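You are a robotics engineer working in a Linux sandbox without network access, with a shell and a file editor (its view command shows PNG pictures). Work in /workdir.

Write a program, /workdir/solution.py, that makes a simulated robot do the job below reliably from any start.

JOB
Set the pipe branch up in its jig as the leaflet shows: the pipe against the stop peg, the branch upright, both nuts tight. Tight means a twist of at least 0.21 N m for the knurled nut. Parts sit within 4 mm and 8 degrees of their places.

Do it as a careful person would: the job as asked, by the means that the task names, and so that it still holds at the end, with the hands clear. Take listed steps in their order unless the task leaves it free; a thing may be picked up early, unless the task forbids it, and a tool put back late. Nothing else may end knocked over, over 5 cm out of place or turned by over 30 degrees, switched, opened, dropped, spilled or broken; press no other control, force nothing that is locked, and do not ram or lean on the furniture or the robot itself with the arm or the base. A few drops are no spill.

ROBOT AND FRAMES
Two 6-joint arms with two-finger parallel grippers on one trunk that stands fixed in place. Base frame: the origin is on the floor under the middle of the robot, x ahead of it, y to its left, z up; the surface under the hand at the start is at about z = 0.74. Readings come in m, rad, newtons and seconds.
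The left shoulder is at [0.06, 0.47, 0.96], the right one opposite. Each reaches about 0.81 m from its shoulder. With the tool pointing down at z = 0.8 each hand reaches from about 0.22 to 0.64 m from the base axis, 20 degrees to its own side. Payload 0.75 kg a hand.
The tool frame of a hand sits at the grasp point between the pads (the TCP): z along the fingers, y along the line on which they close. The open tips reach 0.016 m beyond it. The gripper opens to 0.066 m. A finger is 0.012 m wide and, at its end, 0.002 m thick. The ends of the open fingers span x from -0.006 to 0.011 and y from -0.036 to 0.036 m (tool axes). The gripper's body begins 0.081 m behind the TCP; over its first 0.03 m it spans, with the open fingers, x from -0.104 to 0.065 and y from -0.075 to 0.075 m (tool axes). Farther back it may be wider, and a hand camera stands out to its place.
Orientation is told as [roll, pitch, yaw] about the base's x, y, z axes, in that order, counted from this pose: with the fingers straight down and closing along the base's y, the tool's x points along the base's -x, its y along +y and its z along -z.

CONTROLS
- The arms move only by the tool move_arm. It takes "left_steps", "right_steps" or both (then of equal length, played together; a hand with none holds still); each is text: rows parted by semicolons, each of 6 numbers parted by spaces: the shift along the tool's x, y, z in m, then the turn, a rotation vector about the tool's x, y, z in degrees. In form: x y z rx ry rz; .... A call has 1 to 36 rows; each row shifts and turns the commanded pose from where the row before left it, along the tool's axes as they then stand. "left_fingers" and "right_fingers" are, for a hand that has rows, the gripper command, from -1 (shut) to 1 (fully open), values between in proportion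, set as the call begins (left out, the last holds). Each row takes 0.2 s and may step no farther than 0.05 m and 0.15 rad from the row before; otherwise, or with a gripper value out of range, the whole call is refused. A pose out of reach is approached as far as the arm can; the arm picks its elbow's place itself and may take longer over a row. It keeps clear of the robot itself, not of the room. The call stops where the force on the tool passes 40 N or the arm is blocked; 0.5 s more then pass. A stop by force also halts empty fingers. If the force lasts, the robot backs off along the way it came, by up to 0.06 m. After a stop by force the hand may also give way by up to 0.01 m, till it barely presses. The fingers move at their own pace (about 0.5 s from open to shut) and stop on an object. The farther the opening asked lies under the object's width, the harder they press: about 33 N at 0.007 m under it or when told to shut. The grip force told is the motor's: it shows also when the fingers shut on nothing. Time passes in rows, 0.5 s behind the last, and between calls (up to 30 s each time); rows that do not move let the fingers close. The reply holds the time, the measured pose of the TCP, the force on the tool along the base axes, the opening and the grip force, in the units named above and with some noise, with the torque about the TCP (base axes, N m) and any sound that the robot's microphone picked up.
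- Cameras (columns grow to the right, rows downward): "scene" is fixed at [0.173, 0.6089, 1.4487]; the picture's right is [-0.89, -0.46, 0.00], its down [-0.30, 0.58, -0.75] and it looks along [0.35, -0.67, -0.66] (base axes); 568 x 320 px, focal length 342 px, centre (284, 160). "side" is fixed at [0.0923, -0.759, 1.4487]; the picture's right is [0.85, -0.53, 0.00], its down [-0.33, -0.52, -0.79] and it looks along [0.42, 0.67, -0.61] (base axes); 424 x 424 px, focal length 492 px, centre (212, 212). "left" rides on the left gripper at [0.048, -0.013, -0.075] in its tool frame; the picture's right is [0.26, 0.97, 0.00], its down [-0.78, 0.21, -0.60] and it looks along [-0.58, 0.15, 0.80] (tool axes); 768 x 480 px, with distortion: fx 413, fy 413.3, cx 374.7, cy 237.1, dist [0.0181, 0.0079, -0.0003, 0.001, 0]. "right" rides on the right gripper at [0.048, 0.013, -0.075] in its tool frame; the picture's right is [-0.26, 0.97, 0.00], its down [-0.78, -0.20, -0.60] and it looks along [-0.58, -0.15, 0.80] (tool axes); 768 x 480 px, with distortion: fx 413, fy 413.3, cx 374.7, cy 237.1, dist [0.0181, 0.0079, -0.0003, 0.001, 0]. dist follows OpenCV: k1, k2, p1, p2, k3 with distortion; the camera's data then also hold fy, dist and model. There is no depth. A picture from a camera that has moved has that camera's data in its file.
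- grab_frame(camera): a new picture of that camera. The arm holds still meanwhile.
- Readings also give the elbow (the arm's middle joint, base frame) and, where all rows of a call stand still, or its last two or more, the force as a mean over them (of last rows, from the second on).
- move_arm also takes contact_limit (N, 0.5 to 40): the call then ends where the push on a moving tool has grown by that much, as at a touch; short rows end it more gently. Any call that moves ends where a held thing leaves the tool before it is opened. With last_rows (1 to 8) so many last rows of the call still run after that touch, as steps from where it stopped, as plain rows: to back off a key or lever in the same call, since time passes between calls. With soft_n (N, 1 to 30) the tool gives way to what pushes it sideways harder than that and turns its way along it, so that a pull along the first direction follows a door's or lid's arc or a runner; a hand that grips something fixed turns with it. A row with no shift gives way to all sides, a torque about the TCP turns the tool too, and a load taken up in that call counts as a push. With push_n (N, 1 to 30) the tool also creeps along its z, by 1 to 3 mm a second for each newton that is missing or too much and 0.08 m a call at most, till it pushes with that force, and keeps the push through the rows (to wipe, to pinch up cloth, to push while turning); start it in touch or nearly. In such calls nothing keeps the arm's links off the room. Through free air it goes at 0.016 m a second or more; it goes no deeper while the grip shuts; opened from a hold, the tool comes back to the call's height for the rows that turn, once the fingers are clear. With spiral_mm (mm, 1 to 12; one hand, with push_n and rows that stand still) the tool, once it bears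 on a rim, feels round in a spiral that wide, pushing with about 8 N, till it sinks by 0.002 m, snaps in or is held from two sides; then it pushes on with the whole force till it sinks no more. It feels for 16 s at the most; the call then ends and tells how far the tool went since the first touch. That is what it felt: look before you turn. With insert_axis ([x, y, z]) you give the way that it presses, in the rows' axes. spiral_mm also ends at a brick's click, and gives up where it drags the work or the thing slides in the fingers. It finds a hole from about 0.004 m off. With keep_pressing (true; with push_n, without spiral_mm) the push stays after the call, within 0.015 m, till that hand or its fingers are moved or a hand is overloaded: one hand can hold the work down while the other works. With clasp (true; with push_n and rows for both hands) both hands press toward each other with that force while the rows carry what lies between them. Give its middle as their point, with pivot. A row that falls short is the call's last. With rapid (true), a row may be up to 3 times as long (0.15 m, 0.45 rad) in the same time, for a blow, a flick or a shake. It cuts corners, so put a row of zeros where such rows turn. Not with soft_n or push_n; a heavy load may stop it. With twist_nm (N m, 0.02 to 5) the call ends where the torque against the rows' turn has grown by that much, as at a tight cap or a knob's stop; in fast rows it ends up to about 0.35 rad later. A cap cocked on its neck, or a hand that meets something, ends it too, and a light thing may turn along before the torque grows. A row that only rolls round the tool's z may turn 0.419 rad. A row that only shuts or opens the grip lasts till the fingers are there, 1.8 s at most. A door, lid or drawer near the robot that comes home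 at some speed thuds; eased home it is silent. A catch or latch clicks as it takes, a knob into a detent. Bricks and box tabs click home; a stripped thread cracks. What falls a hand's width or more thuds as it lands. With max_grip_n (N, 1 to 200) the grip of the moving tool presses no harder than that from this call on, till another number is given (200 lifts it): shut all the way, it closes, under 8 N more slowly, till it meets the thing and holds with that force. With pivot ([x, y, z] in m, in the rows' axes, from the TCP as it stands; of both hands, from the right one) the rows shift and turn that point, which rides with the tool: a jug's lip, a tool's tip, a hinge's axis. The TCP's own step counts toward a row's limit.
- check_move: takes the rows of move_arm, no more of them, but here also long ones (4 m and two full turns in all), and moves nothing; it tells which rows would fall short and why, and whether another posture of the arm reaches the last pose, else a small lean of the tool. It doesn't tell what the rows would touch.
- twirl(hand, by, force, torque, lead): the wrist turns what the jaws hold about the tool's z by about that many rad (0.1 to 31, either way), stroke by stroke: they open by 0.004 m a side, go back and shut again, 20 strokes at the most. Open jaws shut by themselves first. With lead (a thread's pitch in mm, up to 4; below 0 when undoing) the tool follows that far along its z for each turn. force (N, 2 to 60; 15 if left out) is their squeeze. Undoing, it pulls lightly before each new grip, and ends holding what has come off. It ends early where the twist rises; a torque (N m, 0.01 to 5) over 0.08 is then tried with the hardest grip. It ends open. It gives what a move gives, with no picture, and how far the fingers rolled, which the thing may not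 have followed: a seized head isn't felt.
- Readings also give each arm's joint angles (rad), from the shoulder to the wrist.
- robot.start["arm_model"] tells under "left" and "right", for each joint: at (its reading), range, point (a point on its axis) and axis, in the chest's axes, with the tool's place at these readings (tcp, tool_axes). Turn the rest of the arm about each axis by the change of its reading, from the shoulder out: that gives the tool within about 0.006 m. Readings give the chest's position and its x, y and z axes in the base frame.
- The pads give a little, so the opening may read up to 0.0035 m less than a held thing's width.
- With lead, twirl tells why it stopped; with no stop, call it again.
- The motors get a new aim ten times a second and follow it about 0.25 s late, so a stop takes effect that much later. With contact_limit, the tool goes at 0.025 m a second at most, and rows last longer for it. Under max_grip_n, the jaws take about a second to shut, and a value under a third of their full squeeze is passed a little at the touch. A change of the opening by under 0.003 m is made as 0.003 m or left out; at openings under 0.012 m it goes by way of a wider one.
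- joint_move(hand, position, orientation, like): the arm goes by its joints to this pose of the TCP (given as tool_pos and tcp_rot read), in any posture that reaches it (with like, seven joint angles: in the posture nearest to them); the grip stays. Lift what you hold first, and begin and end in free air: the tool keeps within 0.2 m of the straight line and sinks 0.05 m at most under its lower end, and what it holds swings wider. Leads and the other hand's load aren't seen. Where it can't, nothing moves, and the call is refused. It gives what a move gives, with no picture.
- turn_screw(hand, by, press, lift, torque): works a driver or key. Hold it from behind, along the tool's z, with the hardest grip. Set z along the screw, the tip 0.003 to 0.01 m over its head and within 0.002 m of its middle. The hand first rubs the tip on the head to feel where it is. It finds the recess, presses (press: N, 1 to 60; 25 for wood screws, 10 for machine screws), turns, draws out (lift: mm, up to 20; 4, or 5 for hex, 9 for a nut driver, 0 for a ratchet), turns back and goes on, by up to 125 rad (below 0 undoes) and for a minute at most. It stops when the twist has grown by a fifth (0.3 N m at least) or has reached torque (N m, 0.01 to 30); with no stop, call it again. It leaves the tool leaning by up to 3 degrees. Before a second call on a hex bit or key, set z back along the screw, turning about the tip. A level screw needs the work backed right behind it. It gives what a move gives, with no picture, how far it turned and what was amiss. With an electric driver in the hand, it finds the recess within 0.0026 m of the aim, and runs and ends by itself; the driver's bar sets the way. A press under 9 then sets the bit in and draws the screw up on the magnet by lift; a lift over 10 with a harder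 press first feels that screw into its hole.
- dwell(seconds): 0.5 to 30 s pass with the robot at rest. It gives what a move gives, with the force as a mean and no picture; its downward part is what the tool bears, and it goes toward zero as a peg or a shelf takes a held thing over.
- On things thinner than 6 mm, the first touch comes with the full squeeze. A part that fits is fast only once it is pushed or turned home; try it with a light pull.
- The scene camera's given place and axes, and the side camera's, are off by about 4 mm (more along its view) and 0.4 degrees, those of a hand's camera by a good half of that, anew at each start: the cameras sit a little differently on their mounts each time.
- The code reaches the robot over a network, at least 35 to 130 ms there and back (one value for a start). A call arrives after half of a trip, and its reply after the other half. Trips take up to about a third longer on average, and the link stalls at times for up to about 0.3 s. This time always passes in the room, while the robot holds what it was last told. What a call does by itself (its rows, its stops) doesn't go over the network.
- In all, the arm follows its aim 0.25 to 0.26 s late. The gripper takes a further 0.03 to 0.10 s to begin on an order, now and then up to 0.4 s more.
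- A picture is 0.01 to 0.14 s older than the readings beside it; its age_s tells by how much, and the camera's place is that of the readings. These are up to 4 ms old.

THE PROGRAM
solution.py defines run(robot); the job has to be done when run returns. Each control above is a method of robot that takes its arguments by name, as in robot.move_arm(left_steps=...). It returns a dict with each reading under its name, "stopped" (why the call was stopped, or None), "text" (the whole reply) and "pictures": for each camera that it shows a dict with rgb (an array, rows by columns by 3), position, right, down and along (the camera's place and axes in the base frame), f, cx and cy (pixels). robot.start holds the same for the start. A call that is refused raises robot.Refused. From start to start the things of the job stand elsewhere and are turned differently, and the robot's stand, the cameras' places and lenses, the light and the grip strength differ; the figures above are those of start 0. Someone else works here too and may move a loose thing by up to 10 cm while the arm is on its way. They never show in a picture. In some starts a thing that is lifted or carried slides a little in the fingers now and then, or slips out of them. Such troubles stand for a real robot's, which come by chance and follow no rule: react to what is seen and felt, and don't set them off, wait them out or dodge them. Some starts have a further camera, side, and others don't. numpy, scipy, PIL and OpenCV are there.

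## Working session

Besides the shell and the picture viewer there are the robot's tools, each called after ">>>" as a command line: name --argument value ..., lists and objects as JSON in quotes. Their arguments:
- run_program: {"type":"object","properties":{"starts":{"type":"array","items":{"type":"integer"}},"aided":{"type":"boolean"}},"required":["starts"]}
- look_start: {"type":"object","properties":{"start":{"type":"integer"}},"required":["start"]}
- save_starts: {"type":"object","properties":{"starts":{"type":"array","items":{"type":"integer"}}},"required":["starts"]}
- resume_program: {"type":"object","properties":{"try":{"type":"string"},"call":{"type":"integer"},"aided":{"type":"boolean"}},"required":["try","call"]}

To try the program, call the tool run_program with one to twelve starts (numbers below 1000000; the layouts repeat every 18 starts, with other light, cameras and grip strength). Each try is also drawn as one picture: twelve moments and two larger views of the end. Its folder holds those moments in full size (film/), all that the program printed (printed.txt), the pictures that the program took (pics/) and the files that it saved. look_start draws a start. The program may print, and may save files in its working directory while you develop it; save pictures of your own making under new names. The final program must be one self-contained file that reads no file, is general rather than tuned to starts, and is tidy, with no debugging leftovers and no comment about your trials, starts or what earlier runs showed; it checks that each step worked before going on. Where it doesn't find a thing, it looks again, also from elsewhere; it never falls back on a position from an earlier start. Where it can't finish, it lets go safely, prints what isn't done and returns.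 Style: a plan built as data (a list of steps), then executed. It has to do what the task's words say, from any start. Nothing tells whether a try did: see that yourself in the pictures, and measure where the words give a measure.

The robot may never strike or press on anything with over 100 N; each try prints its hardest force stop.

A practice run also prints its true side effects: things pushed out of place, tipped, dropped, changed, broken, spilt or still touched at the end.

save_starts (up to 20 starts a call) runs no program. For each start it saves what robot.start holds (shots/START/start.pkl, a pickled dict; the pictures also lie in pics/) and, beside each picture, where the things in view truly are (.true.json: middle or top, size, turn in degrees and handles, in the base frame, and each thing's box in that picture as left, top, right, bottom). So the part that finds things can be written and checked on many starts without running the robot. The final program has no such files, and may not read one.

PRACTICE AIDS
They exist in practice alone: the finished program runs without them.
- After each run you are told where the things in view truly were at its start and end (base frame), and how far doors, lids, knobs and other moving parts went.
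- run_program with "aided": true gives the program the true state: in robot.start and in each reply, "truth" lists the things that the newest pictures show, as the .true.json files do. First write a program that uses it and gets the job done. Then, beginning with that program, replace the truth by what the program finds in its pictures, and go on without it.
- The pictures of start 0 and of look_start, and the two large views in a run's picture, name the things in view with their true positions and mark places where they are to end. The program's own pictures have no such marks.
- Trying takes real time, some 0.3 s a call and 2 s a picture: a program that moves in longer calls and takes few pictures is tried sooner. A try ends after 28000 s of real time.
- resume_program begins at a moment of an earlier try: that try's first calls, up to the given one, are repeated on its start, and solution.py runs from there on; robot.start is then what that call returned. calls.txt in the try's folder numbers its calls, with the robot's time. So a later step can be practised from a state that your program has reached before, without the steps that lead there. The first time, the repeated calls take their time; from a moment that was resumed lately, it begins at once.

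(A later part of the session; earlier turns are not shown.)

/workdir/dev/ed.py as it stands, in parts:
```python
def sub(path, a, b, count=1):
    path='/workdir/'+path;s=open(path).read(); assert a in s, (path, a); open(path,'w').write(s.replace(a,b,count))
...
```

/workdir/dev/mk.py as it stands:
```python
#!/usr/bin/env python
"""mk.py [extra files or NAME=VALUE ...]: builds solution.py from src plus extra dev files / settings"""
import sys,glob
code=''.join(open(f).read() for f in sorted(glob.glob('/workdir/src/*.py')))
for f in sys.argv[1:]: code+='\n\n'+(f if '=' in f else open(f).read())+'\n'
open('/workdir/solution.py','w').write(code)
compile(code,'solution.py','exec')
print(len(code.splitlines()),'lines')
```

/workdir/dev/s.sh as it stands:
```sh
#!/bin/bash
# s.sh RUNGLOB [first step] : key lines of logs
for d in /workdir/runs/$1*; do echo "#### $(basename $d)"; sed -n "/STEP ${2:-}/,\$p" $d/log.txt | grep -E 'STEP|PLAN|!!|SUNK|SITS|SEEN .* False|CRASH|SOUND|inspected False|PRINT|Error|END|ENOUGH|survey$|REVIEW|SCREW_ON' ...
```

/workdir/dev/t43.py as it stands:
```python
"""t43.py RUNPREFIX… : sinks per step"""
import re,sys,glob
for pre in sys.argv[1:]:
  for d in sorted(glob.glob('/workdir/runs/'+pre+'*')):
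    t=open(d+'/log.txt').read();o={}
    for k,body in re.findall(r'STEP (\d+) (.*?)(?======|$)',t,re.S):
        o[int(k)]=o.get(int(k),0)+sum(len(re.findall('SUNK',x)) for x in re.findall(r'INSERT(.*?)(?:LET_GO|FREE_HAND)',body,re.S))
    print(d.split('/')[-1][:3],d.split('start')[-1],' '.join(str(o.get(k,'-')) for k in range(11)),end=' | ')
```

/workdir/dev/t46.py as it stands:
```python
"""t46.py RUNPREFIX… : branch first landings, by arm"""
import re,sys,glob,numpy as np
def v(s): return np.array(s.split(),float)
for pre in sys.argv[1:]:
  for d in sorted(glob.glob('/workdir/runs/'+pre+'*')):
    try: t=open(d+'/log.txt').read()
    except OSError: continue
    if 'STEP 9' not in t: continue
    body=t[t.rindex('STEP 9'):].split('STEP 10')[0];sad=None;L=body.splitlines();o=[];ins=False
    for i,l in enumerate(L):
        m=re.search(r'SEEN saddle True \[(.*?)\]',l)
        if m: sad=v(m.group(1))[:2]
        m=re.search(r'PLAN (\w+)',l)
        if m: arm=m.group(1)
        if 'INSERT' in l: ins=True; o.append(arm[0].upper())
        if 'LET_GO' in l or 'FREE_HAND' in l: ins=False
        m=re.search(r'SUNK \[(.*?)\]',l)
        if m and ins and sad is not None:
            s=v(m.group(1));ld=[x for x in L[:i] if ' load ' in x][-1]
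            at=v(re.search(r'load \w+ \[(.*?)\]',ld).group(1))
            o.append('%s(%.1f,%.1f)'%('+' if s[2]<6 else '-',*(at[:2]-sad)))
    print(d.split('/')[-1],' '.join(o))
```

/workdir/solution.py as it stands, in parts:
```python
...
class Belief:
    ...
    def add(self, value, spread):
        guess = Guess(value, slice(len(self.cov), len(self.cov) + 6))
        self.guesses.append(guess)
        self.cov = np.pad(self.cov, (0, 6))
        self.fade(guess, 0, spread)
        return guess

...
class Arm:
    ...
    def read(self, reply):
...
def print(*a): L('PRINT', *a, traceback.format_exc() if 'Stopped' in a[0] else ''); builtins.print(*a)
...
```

```bash
cd /workdir; dev/s.sh 046_start120 3 | head -70; dev/s.sh 046_start134 0 | head -24
```

```text
#### 046_start120
212 STEP 3 pipe
216 PLAN right relay c29.2 w42 [57.3 -305.4 21.4] tilt20 roll-18 > [-0. 9.4 57.9] tilt31 roll30
242 SUNK [0.3 1.9 0.8] Fz 6.6
249 PLAN right final c12.7 w42 [1. 9.4 58.7] tilt22 roll1 > [-0. -0.6 57.9] tilt30 roll20
276 SUNK [0.3 1.5 1.1] Fz 7.1
298 SEEN pipe False [0.5 -2.5 58.2] h-89.9 l1.5 T[0. -2. 58.] yaw 90.0 tilt 2
298 SITS False [0.5 -2.5 58.2] h-89.9 l1.5 T[0. -2. 58.] yaw 90.0 tilt 2
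302 PLAN right final c12.1 w42 [0.4 -2.8 59.5] tilt24 roll8 > [0. -0.6 57.9] tilt25 roll10
329 SUNK [0. 1. 0.3] Fz 5.6
347 SEEN pipe False [0.3 -2.8 58. ] h-89.8 l0.3 T[0. -2. 58.] yaw 90.0 tilt 0
347 SITS False [0.3 -2.8 58. ] h-89.8 l0.3 T[0. -2. 58.] yaw 90.0 tilt 0
351 PLAN right final c12.1 w42 [0.2 -2.8 59.3] tilt24 roll10 > [0. -0.6 57.9] tilt25 roll10
382 SUNK [-0. -0.2 -0.1] Fz 7.4
388 SITS True [0. -0.7 58.3] h-89.9 l0.1 T[0. -1. 58.] yaw 90.0 tilt 0
388 STEP 4 saddle
397 PLAN left final c3.6 w34 [234.5 282.1 18. ] tilt38 roll0 > [0. -1.3 89.5] tilt38 roll0
432 SUNK [1.4 -0.9 -0.2] Fz 7.1
440 SITS True [0.7 -1.8 70.8] h-89.8 l0.1 T[0. -2. 86.] yaw -90.0 tilt 0
440 STEP 5 right strap
445 PLAN right final c1.2 w22 [108.8 -377.1 9. ] tilt16 roll-0 > [41.6 -60. 88.3] tilt15 roll0
480 SUNK [0.6 0.7 0.9] Fz 8.8
486 SITS True [34.3 -59.6 79.1] h0.0 l0.4 T[34. -60. 84.] yaw -90.0 tilt 0
486 STEP 6 left strap
490 PLAN right relay c7.2 w22 [-191.2 -230.8 8.2] tilt0 roll0 > [-139. 12.3 8. ] tilt0 roll0
509 SUNK [1.7 1.4 1.1] Fz 7.8
516 PLAN left final c1.4 w22 [-137. 14.1 9.8] tilt23 roll0 > [41.6 60. 88.3] tilt22 roll0
547 SUNK [1. -0.3 0.7] Fz 7.6
553 SITS True [33.9 59.2 79.4] h0.4 l0.6 T[34. 59. 84.] yaw -90.0 tilt 0
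553 STEP 7 right nut
557 PLAN right final5 c3.2 w30 [-109.4 172. 12.9] tilt37 roll0 > [36.1 -60. 101.6] tilt38 roll0
600 SUNK [-1.3 -0.7 0. ] Fz 7.7
692 SITS True [36.1 -60.1 88.9] h0.0 l0.1 T[36. -60. 97.] yaw 70.0 tilt 0
692 STEP 8 left nut
697 PLAN left final5 c1.0 w30 [-90.2 278.6 13.2] tilt23 roll-0 > [36.1 60. 101.6] tilt22 roll0
732 SUNK [-0.1 0.4 -0.1] Fz 10.2
824 SITS True [36. 60. 89.2] h0.0 l0.1 T[36. 60. 97.] yaw -117.0 tilt 0
824 STEP 9 branch pipe
832 PLAN left final c0.6 w21 [55.5 212.8 40. ] tilt22 roll-0 > [0.6 -2.4 127.3] tilt22 roll0
864 SUNK [-0.5 -4.3 14.1] Fz 8.3
889 SUNK [0.8 -0.9 14.1] Fz 6.6
907 SUNK [0.5 -0.7 14.2] Fz 7.3
933 SUNK [2.4 -1.6 13.9] Fz 7.4
949 SUNK [0.6 -2.2 14. ] Fz 9.8
965 SUNK [0.4 -1.6 14.1] Fz 8.5
968 !! insert: the branch pipe does not go into its place
983 SUNK [1. 0.3 0.4] Fz 6.8
995 PLAN left final c0.8 w21 [56.5 212. 40.1] tilt22 roll0 > [0.2 -2.2 127.3] tilt22 roll0
1028 SUNK [1.7 -2.1 14.1] Fz 5.8
1048 SUNK [0.8 -2.2 14.2] Fz 5.7
1061 SUNK [1.4 -2.6 14.2] Fz 5.7
1080 SUNK [0.6 -1.2 14.1] Fz 6.4
1094 SUNK [1.1 -2.4 14.1] Fz 6.3
1116 SUNK [1.7 -1.2 0.3] Fz 9.7
1139 SITS True [-0.5 -0.9 88.4] h-45.1 l1.8 T[1. -2. 117.] yaw -66.0 tilt 1
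1139 STEP 10 flange
1147 PLAN left final c1.6 w58 [-4.6 327.4 13.4] tilt30 roll0 > [2.4 -1.4 148.3] tilt30 roll0
1179 SUNK [0.8 -1.9 12.2] Fz 6.0
1201 SUNK [3.1 -0.9 -0.1] Fz 6.1
1225 SITS True [-0.9 -0.6 135.7] h90.0 l0.1 T[-1. -1. 144.] yaw 90.0 tilt 0
1229 SEEN stop peg False [-0.2 -129.1 3. ] h30.1 l0.3 T[0. -129. 33.] yaw 101.0 tilt 0
1234 REVIEW [] 0.7/0.4 0.5/0.4 1.1/0.9 1.4/0.7 1.2/0.7 0.7/0.7 1.3/1.3 0.7/0.5 0.8/0.5 1.2/0.8 1.1/0.1
1236 PRINT The pipe branch is set up in its jig. 
1236 END
1236 2396.5  real 2386 s, cpu 279 s
#### 046_start134
33 STEP 0 right vee block
38 PLAN right final c6.6 w52 [161.7 -296. 23.4] tilt23 roll-0 > [0. -98. 40.] tilt22 roll0
63 SUNK [-0.3 0.5 1. ] Fz 5.8
68 SITS True [0. -97.9 15.8] h0.2 l0.4 T[0. -98. 33.] yaw -90.0 tilt 0
68 STEP 1 left vee block
72 PLAN left final c4.2 w52 [-172.6 -38.3 23.6] tilt30 roll-0 > [0. 98. 40.] tilt30 roll0
89 !! bring: the vee block is not to be seen in the fingers
91 !! set_fingers: the left arm was stopped: stopped in row 1 (left hand): the held thing left the tool
99 SITS True [-0.3 98.1 17.2] h0.1 l0.3 T[0. 98. 33.] yaw 90.0 tilt 0
99 STEP 2 stop peg
103 PLAN left relay c5.3 w16 [25.6 224.9 41.7] tilt7 roll0 > [-157.1 -18.8 42. ] tilt8 roll0
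123 SUNK [0.6 -0.6 0.2] Fz 6.9
130 PLAN right final c0.2 w16 [-156.7 -19.7 42.2] tilt0 roll0 > [0. -128.6 44. ] tilt0 roll0
155 SUNK [-0.6 -0.4 0.3] Fz 5.8
161 SITS True [0.3 -128.5 2.2] h0.1 l0.4 T[0. -129. 33.] yaw -41.0 tilt 0
161 STEP 3 pipe
165 PLAN right final c12.6 w42 [-15.6 -349.1 23.7] tilt21 roll20 > [-0. -12.6 57.9] tilt21 roll20
190 SUNK [-0.8 2.3 0.4] Fz 7.8
202 SITS True [0. -0.7 58.6] h90.1 l0.4 T[0. -1. 58.] yaw -90.0 tilt 0
202 STEP 4 saddle
211 PLAN left final c1.4 w34 [-124.3 236. 18.1] tilt30 roll-0 > [-0.1 -0.2 89.5] tilt30 roll0
238 SUNK [0.6 -0.1 -0.9] Fz 6.9
246 SITS True [1.1 -2.3 70.6] h-89.8 l0.2 T[1. -2. 86.] yaw -90.0 tilt 0
```

>>> run_program --starts '[118,120,131,134,51,61,63,110]' --aided true

```text
start 118: the program ran to its end; ended at 1897 s after 878 calls; force stops 0; side effects: none; picture: runs/047_start118/film.png
truly, at the start (base frame, m): vee block middle [0.33, -0.11, 0.757], turned 53.0 degrees; clamp strap middle [0.669, -0.293, 0.745], turned -170.0 degrees; vee block middle [0.304, -0.319, 0.757], turned -170.0 degrees; clamp strap middle [0.57, -0.448, 0.745], turned -101.0 degrees; drilled pipe middle [0.58, -0.349, 0.767], turned -87.0 degrees; stop peg middle [0.582, 0.258, 0.771], turned -36.0 degrees; branch saddle middle [0.317, 0.269, 0.755], turned -109.0 degrees; short branch pipe middle [0.656, 0.162, 0.77], turned 156.0 degrees; pipe flange middle [0.479, 0.257, 0.749], turned 33.0 degrees; knurled nut middle [0.343, 0.066, 0.748], turned 130.0 degrees; knurled nut middle [0.519, 0.36, 0.748], turned 132.0 degrees; square tube leg middle [0.515, 0.49, 0.795], turned -90.0 degrees
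truly, at the end (base frame, m): vee block middle [0.521, -0.108, 0.773], turned -90.0 degrees; clamp strap middle [0.555, -0.069, 0.824], turned -90.0 degrees; vee block middle [0.521, 0.088, 0.773], turned -90.0 degrees; clamp strap middle [0.555, 0.05, 0.824], turned -89.0 degrees; drilled pipe middle [0.521, -0.012, 0.798], turned -90.0 degrees; stop peg middle [0.521, -0.14, 0.774], turned -34.0 degrees; branch saddle middle [0.521, -0.012, 0.826], turned 90.0 degrees; short branch pipe middle [0.521, -0.012, 0.857], turned 126.0 degrees; pipe flange middle [0.521, -0.012, 0.884], turned 90.0 degrees; knurled nut middle [0.557, 0.05, 0.837], turned -144.0 degrees; knurled nut middle [0.557, -0.07, 0.837], turned 82.0 degrees; square tube leg middle [0.515, 0.49, 0.795], turned -90.0 degrees; scrap tray middle [0.531, -0.55, 0.754], turned -90.0 degrees
The pipe branch is set up in its jig.

start 120: the program ran to its end; ended at 1822 s after 825 calls; force stops 0; side effects: none; picture: runs/047_start120/film.png
truly, at the start (base frame, m): vee block middle [0.311, -0.097, 0.757], turned 140.0 degrees; clamp strap middle [0.281, -0.233, 0.745], turned 179.0 degrees; vee block middle [0.692, -0.461, 0.757], turned 95.0 degrees; clamp strap middle [0.574, -0.384, 0.745], turned -110.0 degrees; drilled pipe middle [0.529, -0.316, 0.763], turned 176.0 degrees; stop peg middle [0.479, 0.249, 0.771], turned 95.0 degrees; branch saddle middle [0.705, 0.272, 0.755], turned 18.0 degrees; short branch pipe middle [0.527, 0.203, 0.77], turned -25.0 degrees; pipe flange middle [0.468, 0.317, 0.749], turned 35.0 degrees; knurled nut middle [0.362, 0.162, 0.748], turned 105.0 degrees; knurled nut middle [0.382, 0.269, 0.748], turned 178.0 degrees
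truly, at the end (base frame, m): vee block middle [0.471, 0.088, 0.773], turned 90.0 degrees; clamp strap middle [0.505, 0.05, 0.824], turned -90.0 degrees; vee block middle [0.471, -0.108, 0.773], turned 90.0 degrees; clamp strap middle [0.505, -0.07, 0.824], turned -90.0 degrees; drilled pipe middle [0.471, -0.012, 0.798], turned 90.0 degrees; stop peg middle [0.471, -0.14, 0.773], turned 99.0 degrees; branch saddle middle [0.471, -0.012, 0.826], turned -90.0 degrees; short branch pipe middle [0.471, -0.011, 0.857], turned -39.0 degrees; pipe flange middle [0.471, -0.011, 0.884], turned 89.0 degrees; knurled nut middle [0.507, -0.07, 0.837], turned 68.0 degrees; knurled nut middle [0.507, 0.05, 0.837], turned 151.0 degrees; square tube leg middle [0.465, 0.49, 0.795], turned -90.0 degrees; scrap tray middle [0.481, -0.55, 0.754], turned -90.0 degrees; square tube leg middle [0.555, 0.49, 0.795], turned -90.0 degrees; short apron middle [0.52, 0.564, 0.769], turned 0.0 degrees; cross rib middle [0.52, 0.598, 0.769], turned 0.0 degrees
The pipe branch is set up in its jig.

start 131: the program ran to its end; ended at 1883 s after 823 calls; force stops 0; side effects: none; picture: runs/047_start131/film.png
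truly, at the start (base frame, m): vee block middle [0.32, 0.022, 0.757], turned -1.0 degrees; clamp strap middle [0.714, -0.251, 0.745], turned -94.0 degrees; vee block middle [0.405, 0.036, 0.757], turned 174.0 degrees; clamp strap middle [0.555, -0.311, 0.745], turned 27.0 degrees; drilled pipe middle [0.459, -0.285, 0.767], turned -10.0 degrees; stop peg middle [0.641, 0.269, 0.771], turned 131.0 degrees; branch saddle middle [0.313, 0.221, 0.755], turned 92.0 degrees; short branch pipe middle [0.546, 0.273, 0.77], turned 128.0 degrees; pipe flange middle [0.472, 0.383, 0.749], turned 149.0 degrees; knurled nut middle [0.407, 0.176, 0.748], turned -159.0 degrees; knurled nut middle [0.597, 0.27, 0.748], turned 94.0 degrees
truly, at the end (base frame, m): vee block middle [0.521, 0.138, 0.773], turned 90.0 degrees; clamp strap middle [0.555, -0.02, 0.824], turned -90.0 degrees; vee block middle [0.521, -0.058, 0.773], turned 90.0 degrees; clamp strap middle [0.555, 0.099, 0.824], turned -90.0 degrees; drilled pipe middle [0.521, 0.039, 0.798], turned 90.0 degrees; stop peg middle [0.521, -0.089, 0.773], turned 124.0 degrees; branch saddle middle [0.521, 0.038, 0.826], turned -90.0 degrees; short branch pipe middle [0.521, 0.039, 0.857], turned 99.0 degrees; pipe flange middle [0.521, 0.039, 0.884], turned -180.0 degrees; knurled nut middle [0.557, -0.02, 0.837], turned -80.0 degrees; knurled nut middle [0.557, 0.1, 0.837], turned 82.0 degrees; square tube leg middle [0.515, 0.54, 0.795], turned -90.0 degrees; scrap tray middle [0.531, -0.5, 0.754], turned -90.0 degrees
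The pipe branch is set up in its jig.

start 134: the program ran to its end; ended at 1803 s after 819 calls; force stops 0; side effects: none; picture: runs/047_start134/film.png
truly, at the start (base frame, m): vee block middle [0.682, -0.307, 0.757], turned -173.0 degrees; clamp strap middle [0.341, -0.168, 0.745], turned -88.0 degrees; vee block middle [0.348, -0.049, 0.757], turned 145.0 degrees; clamp strap middle [0.755, -0.335, 0.745], turned -5.0 degrees; drilled pipe middle [0.495, -0.364, 0.764], turned 19.0 degrees; stop peg middle [0.546, 0.215, 0.771], turned -43.0 degrees; branch saddle middle [0.397, 0.226, 0.755], turned -29.0 degrees; short branch pipe middle [0.505, 0.281, 0.77], turned 56.0 degrees; pipe flange middle [0.575, 0.373, 0.749], turned 116.0 degrees; knurled nut middle [0.327, 0.066, 0.748], turned -97.0 degrees; knurled nut middle [0.49, 0.36, 0.748], turned 43.0 degrees; square tube leg middle [0.515, 0.49, 0.795], turned -90.0 degrees
truly, at the end (base frame, m): vee block middle [0.521, -0.108, 0.773], turned -90.0 degrees; clamp strap middle [0.555, -0.07, 0.824], turned -90.0 degrees; vee block middle [0.521, 0.088, 0.773], turned 90.0 degrees; clamp strap middle [0.555, 0.049, 0.824], turned -88.0 degrees; drilled pipe middle [0.521, -0.011, 0.798], turned -90.0 degrees; stop peg middle [0.521, -0.139, 0.773], turned -41.0 degrees; branch saddle middle [0.521, -0.012, 0.826], turned -90.0 degrees; short branch pipe middle [0.521, -0.011, 0.857], turned -6.0 degrees; pipe flange middle [0.521, -0.011, 0.884], turned 0.0 degrees; knurled nut middle [0.557, -0.07, 0.837], turned -99.0 degrees; knurled nut middle [0.557, 0.05, 0.837], turned -12.0 degrees; square tube leg middle [0.515, 0.49, 0.795], turned -90.0 degrees
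The pipe branch is set up in its jig.

start 51: the program ran to its end; ended at 1686 s after 825 calls; force stops 0; side effects: none; picture: runs/047_start51/film.png
truly, at the start (base frame, m): vee block middle [0.552, -0.401, 0.757], turned -147.0 degrees; clamp strap middle [0.268, -0.361, 0.745], turned -40.0 degrees; vee block middle [0.593, -0.265, 0.757], turned 162.0 degrees; clamp strap middle [0.635, -0.471, 0.745], turned 168.0 degrees; drilled pipe middle [0.348, -0.403, 0.761], turned 77.0 degrees; stop peg middle [0.507, 0.086, 0.771], turned 106.0 degrees; branch saddle middle [0.339, -0.11, 0.755], turned -175.0 degrees; short branch pipe middle [0.451, 0.086, 0.77], turned -36.0 degrees; pipe flange middle [0.481, 0.165, 0.749], turned 142.0 degrees; knurled nut middle [0.267, -0.006, 0.748], turned -132.0 degrees; knurled nut middle [0.402, 0.134, 0.748], turned -101.0 degrees; square tube leg middle [0.465, 0.39, 0.795], turned -90.0 degrees; scrap tray middle [0.481, -0.65, 0.754], turned -90.0 degrees
truly, at the end (base frame, m): vee block middle [0.471, -0.208, 0.773], turned -90.0 degrees; clamp strap middle [0.504, -0.05, 0.824], turned -91.0 degrees; vee block middle [0.471, -0.012, 0.773], turned 90.0 degrees; clamp strap middle [0.505, -0.171, 0.824], turned -89.0 degrees; drilled pipe middle [0.471, -0.111, 0.798], turned -90.0 degrees; branch saddle middle [0.471, -0.111, 0.826], turned 90.0 degrees; short branch pipe middle [0.471, -0.111, 0.857], turned -36.0 degrees; pipe flange middle [0.471, -0.111, 0.884], turned -180.0 degrees; knurled nut middle [0.507, -0.05, 0.837], turned 149.0 degrees; knurled nut middle [0.507, -0.17, 0.837], turned -162.0 degrees; square tube leg middle [0.465, 0.39, 0.795], turned -90.0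 degrees; short apron middle [0.52, 0.464, 0.769], turned 0.0 degrees; cross rib middle [0.52, 0.498, 0.769], turned 0.0 degrees; square tube leg middle [0.555, 0.39, 0.795], turned -90.0 degrees
The pipe branch is set up in its jig.

start 61: the program ran to its end; ended at 1789 s after 815 calls; force stops 0; side effects: none; picture: runs/047_start61/film.png
truly, at the start (base frame, m): vee block middle [0.338, -0.061, 0.757], turned 12.0 degrees; clamp strap middle [0.517, -0.352, 0.745], turned 87.0 degrees; vee block middle [0.587, -0.27, 0.757], turned 18.0 degrees; clamp strap middle [0.346, -0.4, 0.745], turned 89.0 degrees; drilled pipe middle [0.434, -0.427, 0.767], turned 173.0 degrees; stop peg middle [0.505, 0.195, 0.771], turned 85.0 degrees; branch saddle middle [0.601, 0.098, 0.755], turned 156.0 degrees; short branch pipe middle [0.59, -0.003, 0.77], turned 105.0 degrees; pipe flange middle [0.695, 0.186, 0.749], turned -71.0 degrees; knurled nut middle [0.26, 0.009, 0.748], turned 145.0 degrees; knurled nut middle [0.344, 0.257, 0.748], turned -133.0 degrees; square tube leg middle [0.465, 0.44, 0.795], turned -90.0 degrees; square tube leg middle [0.555, 0.44, 0.795], turned -90.0 degrees
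truly, at the end (base frame, m): vee block middle [0.471, 0.038, 0.773], turned 90.0 degrees; clamp strap middle [0.505, -0.12, 0.824], turned -90.0 degrees; vee block middle [0.471, -0.158, 0.773], turned 90.0 degrees; clamp strap middle [0.505, 0.001, 0.824], turned -91.0 degrees; drilled pipe middle [0.471, -0.062, 0.798], turned 90.0 degrees; stop peg middle [0.471, -0.19, 0.773], turned 80.0 degrees; branch saddle middle [0.471, -0.062, 0.826], turned 90.0 degrees; short branch pipe middle [0.471, -0.061, 0.857], turned 44.0 degrees; pipe flange middle [0.471, -0.061, 0.884], turned -90.0 degrees; knurled nut middle [0.507, 0.0, 0.837], turned 70.0 degrees; knurled nut middle [0.507, -0.12, 0.837], turned 165.0 degrees; square tube leg middle [0.465, 0.44, 0.795], turned -90.0 degrees; square tube leg middle [0.345, 0.745, 0.795], turned -90.0 degrees; short apron middle [0.52, 0.514, 0.769], turned 0.0 degrees; cross rib middle [0.52, 0.548, 0.769], turned 0.0 degrees; square tube leg middle [0.555, 0.44, 0.795], turned -90.0 degrees
The pipe branch is set up in its jig.

start 63: the program ran to its end; ended at 1774 s after 801 calls; force stops 0; side effects: none; picture: runs/047_start63/film.png
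truly, at the start (base frame, m): vee block middle [0.712, -0.378, 0.757], turned 95.0 degrees; clamp strap middle [0.395, -0.147, 0.745], turned -71.0 degrees; vee block middle [0.397, -0.288, 0.757], turned -173.0 degrees; clamp strap middle [0.571, -0.259, 0.745], turned 93.0 degrees; drilled pipe middle [0.486, -0.325, 0.774], turned -90.0 degrees; stop peg middle [0.581, 0.216, 0.771], turned 95.0 degrees; branch saddle middle [0.356, 0.016, 0.755], turned -130.0 degrees; short branch pipe middle [0.475, 0.268, 0.77], turned -104.0 degrees; pipe flange middle [0.382, 0.273, 0.749], turned -68.0 degrees; knurled nut middle [0.414, 0.102, 0.748], turned 143.0 degrees; knurled nut middle [0.534, 0.363, 0.748], turned -65.0 degrees
truly, at the end (base frame, m): vee block middle [0.521, -0.108, 0.773], turned 90.0 degrees; clamp strap middle [0.554, -0.07, 0.824], turned -90.0 degrees; vee block middle [0.521, 0.088, 0.773], turned -90.0 degrees; clamp strap middle [0.555, 0.049, 0.824], turned -90.0 degrees; drilled pipe middle [0.521, -0.012, 0.798], turned -90.0 degrees; stop peg middle [0.521, -0.14, 0.773], turned 79.0 degrees; branch saddle middle [0.521, -0.011, 0.826], turned -90.0 degrees; short branch pipe middle [0.52, -0.011, 0.857], turned -87.0 degrees; pipe flange middle [0.52, -0.011, 0.884], turned 0.0 degrees; knurled nut middle [0.557, 0.05, 0.837], turned 145.0 degrees; knurled nut middle [0.557, -0.07, 0.837], turned -109.0 degrees; square tube leg middle [0.515, 0.49, 0.795], turned -90.0 degrees
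The pipe branch is set up in its jig.

start 110: the program ran to its end; ended at 1965 s after 910 calls; force stops 0; side effects: none; picture: runs/047_start110/film.png
truly, at the start (base frame, m): vee block middle [0.392, -0.4, 0.757], turned 162.0 degrees; clamp strap middle [0.427, -0.316, 0.745], turned -91.0 degrees; vee block middle [0.566, -0.351, 0.757], turned 152.0 degrees; clamp strap middle [0.576, -0.238, 0.745], turned 92.0 degrees; drilled pipe middle [0.486, -0.325, 0.774], turned -90.0 degrees; stop peg middle [0.608, 0.263, 0.771], turned -173.0 degrees; branch saddle middle [0.409, 0.002, 0.755], turned -28.0 degrees; short branch pipe middle [0.678, 0.207, 0.77], turned 10.0 degrees; pipe flange middle [0.331, 0.214, 0.749], turned 2.0 degrees; knurled nut middle [0.552, 0.238, 0.748], turned 58.0 degrees; knurled nut middle [0.58, 0.338, 0.748], turned 41.0 degrees; square tube leg middle [0.395, 0.795, 0.795], turned -90.0 degrees; square tube leg middle [0.395, 0.885, 0.795], turned -90.0 degrees; cross rib middle [0.57, 0.666, 0.769], turned 0.0 degrees; short apron middle [0.57, 0.632, 0.769], turned 0.0 degrees; square tube leg middle [0.515, 0.49, 0.795], turned -90.0 degrees
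truly, at the end (base frame, m): vee block middle [0.521, 0.088, 0.773], turned -90.0 degrees; clamp strap middle [0.555, 0.05, 0.824], turned -90.0 degrees; vee block middle [0.521, -0.108, 0.773], turned -90.0 degrees; clamp strap middle [0.554, -0.07, 0.824], turned -90.0 degrees; drilled pipe middle [0.521, -0.011, 0.798], turned 90.0 degrees; stop peg middle [0.521, -0.139, 0.773], turned 115.0 degrees; branch saddle middle [0.521, -0.011, 0.826], turned -90.0 degrees; short branch pipe middle [0.521, -0.011, 0.857], turned -6.0 degrees; pipe flange middle [0.521, -0.011, 0.884], turned -180.0 degrees; knurled nut middle [0.557, 0.05, 0.837], turned 47.0 degrees; knurled nut middle [0.557, -0.07, 0.837], turned -1.0 degrees; square tube leg middle [0.515, 0.49, 0.795], turned -90.0 degrees
The pipe branch is set up in its jig.
```

```bash
cd /workdir; export OMP_NUM_THREADS=1; cp -r src dev/src_047; python dev/t43.py 047; echo; python dev/t46.py 047; grep -h "REVIEW" runs/047*/log.txt; grep -c '!!' runs/047*/log.txt; for d in runs/047*; do echo $d; grep -E '!!|SITS False|SOUND' $d/log.txt | cut -c1-140; done
```

```text
047 110 1 1 1 1 1 1 1 1 1 1 1 | 047 118 1 1 1 1 1 1 1 1 1 2 1 | 047 120 1 1 1 1 1 1 1 1 1 1 2 | 047 131 1 1 1 1 1 1 1 1 1 1 1 | 047 134 1 1 1 1 1 1 1 1 1 2 2 | 047 51 1 1 1 1 1 1 1 1 1 2 1 | 047 61 1 1 1 1 1 1 1 1 1 1 1 | 047 63 1 1 1 1 1 1 1 1 1 1 1 | 
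047_start110 L +(0.4,-0.5)
047_start118 L -(1.8,-1.2) +(1.1,-0.5)
047_start120 L +(1.0,-1.8)
047_start131 L +(1.4,-0.4)
047_start134 L -(1.5,-0.5) +(3.2,-3.4)
047_start51 R -(1.2,1.8) +(1.4,1.5)
047_start61 R +(0.6,0.2)
047_start63 L +(0.2,-1.6)
 908 1952.9  REVIEW [] 0.8/0.7 0.3/0.6 0.9/0.7 0.8/0.5 1.2/1.2 0.6/1.9 0.5/0.8 0.7/1.0 0.2/0.2 2.6/2.0 0.4/0.4
 876 1885.1  REVIEW [] 0.6/0.6 0.6/0.6 2.2/4.0 1.7/0.7 2.1/0.3 0.9/0.9 1.0/1.3 0.9/1.0 0.6/0.3 1.2/0.6 1.6/0.1
 823 1810.5  REVIEW [] 0.8/0.4 0.5/0.7 1.9/3.7 1.1/1.6 2.4/0.4 0.8/0.8 1.0/1.3 0.4/0.6 0.7/0.6 1.6/0.3 0.9/0.7
 821 1870.8  REVIEW [] 1.2/0.7 0.6/0.6 1.5/1.2 1.3/1.1 0.8/1.4 0.5/0.5 1.0/1.3 0.4/0.8 0.8/3.1 1.5/2.0 0.7/0.1
 817 1797.1  REVIEW [] 0.4/0.3 1.0/0.6 1.1/1.2 0.9/0.7 2.3/1.6 0.8/0.5 1.1/1.8 0.6/1.1 0.8/1.2 0.9/0.8 0.7/0.1
 823 1673.8  REVIEW [] 0.3/0.5 0.8/1.1 0.2/0.9 1.7/0.4 1.1/0.3 0.6/0.8 1.1/0.7 0.7/0.5 0.8/0.4 0.8/1.1 0.5/0.4
 813 1778.1  REVIEW [] 0.2/0.5 0.3/1.0 0.9/1.6 1.6/0.7 0.7/0.7 0.6/0.2 0.9/0.7 0.4/0.9 0.4/0.5 0.9/1.2 0.4/0.1
 799 1762.4  REVIEW [] 0.4/0.5 1.2/0.5 1.8/3.9 1.3/0.5 1.1/0.4 0.9/0.9 0.9/1.2 0.5/0.9 0.6/0.5 1.3/1.1 0.9/0.8
runs/047_start110/log.txt:3
runs/047_start118/log.txt:2
runs/047_start120/log.txt:1
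runs/047_start131/log.txt:1
runs/047_start134/log.txt:0
runs/047_start51/log.txt:6
runs/047_start61/log.txt:1
runs/047_start63/log.txt:1
runs/047_start110
  56  108.8     !! hover: the right arm was stopped: stopped (right hand): the held thing left the tool; the commanded pose is now the measu
  56  108.8    !! bring: the right arm was stopped: stopped (right hand): the held thing left the tool; the commanded pose is now the measur
  56  108.8   !! insert: the right arm was stopped: stopped (right hand): the held thing left the tool; the commanded pose is now the measur
runs/047_start118
  48  100.0    !! glide: the right arm was stopped: stopped in row 9 (right hand): the held thing left the tool; the commanded pose is now t
  48  100.0   !! pick: the right arm was stopped: stopped in row 9 (right hand): the held thing left the tool; the commanded pose is now the
runs/047_start120
 346  602.9   !! pick: the strap is no longer where it was
runs/047_start131
  88  174.6   !! pick: the vee block is no longer where it was
runs/047_start134
runs/047_start51
 230  366.5    !! glide: the right arm was stopped: stopped in row 9 (right hand): the held thing left the tool; the commanded pose is now t
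 230  366.5   !! pick: the right arm was stopped: stopped in row 9 (right hand): the held thing left the tool; the commanded pose is now the
 308  484.1    !! glide: the right arm was stopped: stopped in row 10 (right hand): the held thing left the tool; the commanded pose is now 
 308  484.1   !! pick: the right arm was stopped: stopped in row 10 (right hand): the held thing left the tool; the commanded pose is now th
 561 1065.6    !! glide: the right arm was stopped: stopped in row 9 (right hand): the held thing left the tool; the commanded pose is now t
 561 1065.6   !! pick: the right arm was stopped: stopped in row 9 (right hand): the held thing left the tool; the commanded pose is now the
runs/047_start61
  70  141.2   !! pick: the vee block is no longer where it was
runs/047_start63
  40   86.5   !! pick: the vee block is no longer where it was
```

```bash
cd /workdir; python dev/mk.py; md5sum solution.py; wc -l solution.py; awk 'length>120{print FILENAME": "FNR": "length}' solution.py; python -m pyflakes solution.py 2>&1 | head; python - <<'EOF'
import ast,re,collections
s=open('solution.py').read();t=ast.parse(s)
words=collections.Counter(re.findall(r'[A-Za-z_]\w*',s))
names=set()
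for n in ast.walk(t):
    if isinstance(n,(ast.FunctionDef,ast.ClassDef)): names.add(n.name)
    if isinstance(n,ast.Name) and isinstance(n.ctx,ast.Store): names.add(n.id)
    if isinstance(n,ast.alias): names.add((n.asname or n.name).split('.')[0])
    if isinstance(n,ast.Attribute) and isinstance(n.ctx,ast.Store): names.add(n.attr)
print('used once:',sorted(n for n in names if words[n]<2))
EOF
grep -n -i -E "truth|open\(|pickle|\.json|debug|trial|start [0-9]|run [0-9]|earlier|print\(|TODO|aided" solution.py; sed -n 1,60p solution.py; grep -n "#" solution.py | cut -c1-170
```

```text
2314 lines
1fee74fd1b31852b74b13e27d7eea353  solution.py
2314 solution.py
python3.13: No module named pyflakes
used once: ['run']
689:    """Draws trial steps (in standard deviations) onto the edges through ever narrower windows."""
704:def trial_steps(slope, offset, weight, share, start, reach):
745:            starts = trial_steps(slope, offset, weight, share, step, reach)
1261:    """Takes the best spots that lie apart and improves each by trial; returns them with their scores."""
1269:        trials = picked[:, None] + width * np.vstack([np.zeros(3), rng.normal(size=(24, 3))]) * reach
1270:        scores = score(trials.reshape(-1, 3)).reshape(len(picked), -1)
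1271:        picked = trials[np.arange(len(picked)), scores.argmax(1)]
2311:        print(f"Stopped: {reason}.")
2314:    print(f"Not done: {', '.join(missing)}." if missing else "The pipe branch is set up in its jig.")
"""Set the pipe branch up in its jig.

PLAN, at the end, lists the steps of the leaflet. For each of them the hands' cameras find the part
by its colour and locate it by its edges; a hand takes it to its place, feels it home and looks
whether it sits there. A part that has moved or slipped is searched for and fetched again.

Lengths are in metres (drawings in millimetres), angles in radians, poses are
4 x 4 matrices in the base frame unless a name says otherwise.
"""
from contextlib import suppress
from dataclasses import dataclass
from functools import cached_property, partial
from itertools import product, takewhile

import cv2
import numpy as np
from scipy.spatial import ConvexHull
from scipy.spatial.transform import Rotation

MM = 0.001
DEG = np.pi / 180
UP = np.array([0.0, 0.0, 1.0])


# ---------------------------------------------------------------- poses

def pose(rot=None, pos=(0, 0, 0)):
    out = np.eye(4)
    if rot is not None:
        out[:3, :3] = rot
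    out[:3, 3] = pos
    return out


def shift(x=0.0, y=0.0, z=0.0):
    return pose(pos=(x, y, z))


def turn(vector):
    return pose(cv2.Rodrigues(np.asarray(vector, float))[0])


def rot_x(angle):
    return turn((angle, 0, 0))


def rot_y(angle):
    return turn((0, angle, 0))


def rot_z(angle):
    return turn((0, 0, angle))


def about(point, angle):
    """A turn about the upright through a point."""
    return shift(*point) @ rot_z(angle) @ shift(*-point)


def inverse(a):
25:# ---------------------------------------------------------------- poses
103:# ---------------------------------------------------------------- solids
285:# ---------------------------------------------------------------- the hand
288:PINCH = at_mm(3.0, 0, 9.5)      # the middle of what the pads grip, in the tool frame
289:TIP = at_mm(4.2, 0, 15.8)       # the end of the shut fingers
326:# The gripper's rail, camera, bracket and wrist.
333:# ---------------------------------------------------------------- the jig and its parts
334:# The world frame lies on the table under the middle of the clamped pipe, with the pipe along y.
484:# ---------------------------------------------------------------- what is believed
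548:# ---------------------------------------------------------------- pictures
627:    slope: np.ndarray       # pixels along the normal for a small step of the shape in its own frame
642:    nearer = points + 3 * MM * unit(eye - points)       # where two things touch, neither hides the other's edge
668:    step: np.ndarray        # the step from the guess, in the shape's frame
669:    info: np.ndarray        # information from the picture about that step, ...
670:    pull: np.ndarray        # ... and info times the step that the picture alone would take
671:    support: float          # mean weight of the edges found under the shape's edge points
684:CLUTTER = 0.12      # the weight of the edges that chance puts near a point
685:PAR = 0.8           # what a point has to score to speak for a fit
754:# ---------------------------------------------------------------- the arms
763:# Forces on the tool that the joints' friction alone does not explain: a light push, a firm one, and a block.
765:# Near full stretch a small move of the elbow needs the shoulder to turn back through its wide band of friction.
798:        self.command, self.aim = self.joints, self.told      # what it was last told, in its joints and as a pose
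801:        self.wood = None            # the colour of the table in its camera
803:        self.load = None            # the part that the fingers hold, ...
804:        self.width = WIDEST         # ... and its width between them
806:    # kinematics
872:    # readings
899:    # motion
958:    # long moves
1026:    # small moves, of a point key that is given in the hand's frame
1091:# ---------------------------------------------------------------- looking
1093:FIT_TRUST = 0.4     # neighbouring edge points share their errors
1094:# How far a held part may have slid in the fingers, in mm and degrees: hardly, a little, a long way.
1096:SWINGS = np.array([0, 9, -9, 18, -18, 28, -28, 40, -40]) * DEG       # and how far it may have swung between them
1194:# ---------------------------------------------------------------- finding things by their colour
1196:# Colours are told against the table's wood, as Picture.colours gives them.
1316:# ---------------------------------------------------------------- what stands on the table
1375:# ---------------------------------------------------------------- choosing grips
1377:STAND_OFF = 0.07        # how far the hand stands back from a grip when it looks
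1378:TRANSFER = 4.0          # the cost of picking a part up and putting it down
1424:    sweep: int = 0          # through how many twins the hand has to turn on from there, clockwise
1500:# ---------------------------------------------------------------- the bench: getting about and finding things
1503:# Points of the table, in the base frame, that the left hand looks at; the right takes their mirror images.
1505:SIGHT = unit(np.array([0, -0.27, 1]))       # a line of sight that the fingers leave free, in the camera's frame
1506:SHELF_FRONT, SHELF_TOP = 0.175, 0.115       # the robot's own shelf, ahead of its middle and above the table
1507:MOUNT_RADIUS = 0.22                         # how far from its shoulder an arm's own mount may be taken for a part
1508:FRONT = np.array([[0.29, -0.35], [0.42, 0.35]])     # the strip, in the base frame, where parts are handed over
1566:        self.fitted = []            # the parts that sit in the jig
1567:        self.overview = []          # the views of the last survey
1568:        self.tried = {}             # for each kind, the places of the leads from it that have been followed
1569:        self.claimed = []           # the bodies of the parts that were found in it
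1581:    # getting about
1627:    # looking
1708:    # finding parts
1815:# ---------------------------------------------------------------- handling parts
1817:GIVE = 0.6 * MM     # how far the wrist gives way outwards when its load touches down on a loose part
1819:TIGHT = 0.21        # the twist in N m that a tight nut withstands
1820:TWISTS = (0.26, 0.26, 0.32, 0.32)       # what it is tried with, beyond the arm's own friction, each under a fresh grip
1829:    entry: float = 0        # from how far above its landing it is guided, in mm
1830:    on: str = None          # the loose part that guides it
1831:    proud: float = 0        # how far above its place it lands, in mm
1832:    aside: tuple = (0, 0, 0)        # from where it is brought up against a stop before it is lowered, in mm
1833:    berth: float = 0        # the further room that the hand should leave round the jig there, in mm
1834:    play: float = 3.2       # how far from its place it may be seen to sit, in mm
1835:    finish: str = None      # what is done with it once it has landed, before the hand lets go
1836:    sweeps: tuple = (0,)    # see Halt; the longest first
1855:    # planning
1908:    # picking up
1968:    # putting down
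2053:        # A single camera errs most along its line of sight, so later tries aim a little to either side on it.
2071:    # finishing touches
2119:            stalls += seated * (1 if withstood else 0.5 * (twist > TWISTS[0]))      # the fingers may slip at the last
2138:    # one step of the leaflet
2257:# ---------------------------------------------------------------- the leaflet
2260:THREAD = 7.8        # how far above the strap a nut meets its thread
2261:PIPE_Y = -0.6       # the middle of the pipe when its end bears on the peg
```

```bash
cd /workdir/dev && python - <<'EOF'
from ed import *
sub('src/00_head.py',"4 x 4 matrices in the base frame unless a name says otherwise.","4 x 4 matrices in the world frame, which is tied to the jig, unless said otherwise.")
EOF
cd /workdir && python dev/mk.py && python -c "import solution; print(len(solution.PLAN),'steps')" && sed -n 7,8p solution.py && md5sum solution.py && cp solution.py dev/solution_048.py; ls runs | grep -E "start20[0-9]$"; rm -rf __pycache__
```

```text
2314 lines
11 steps
Lengths are in metres (drawings in millimetres), angles in radians, poses are
4 x 4 matrices in the world frame, which is tied to the jig, unless said otherwise.
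40b218bc7ed44830a5aec063a74832f6  solution.py
```

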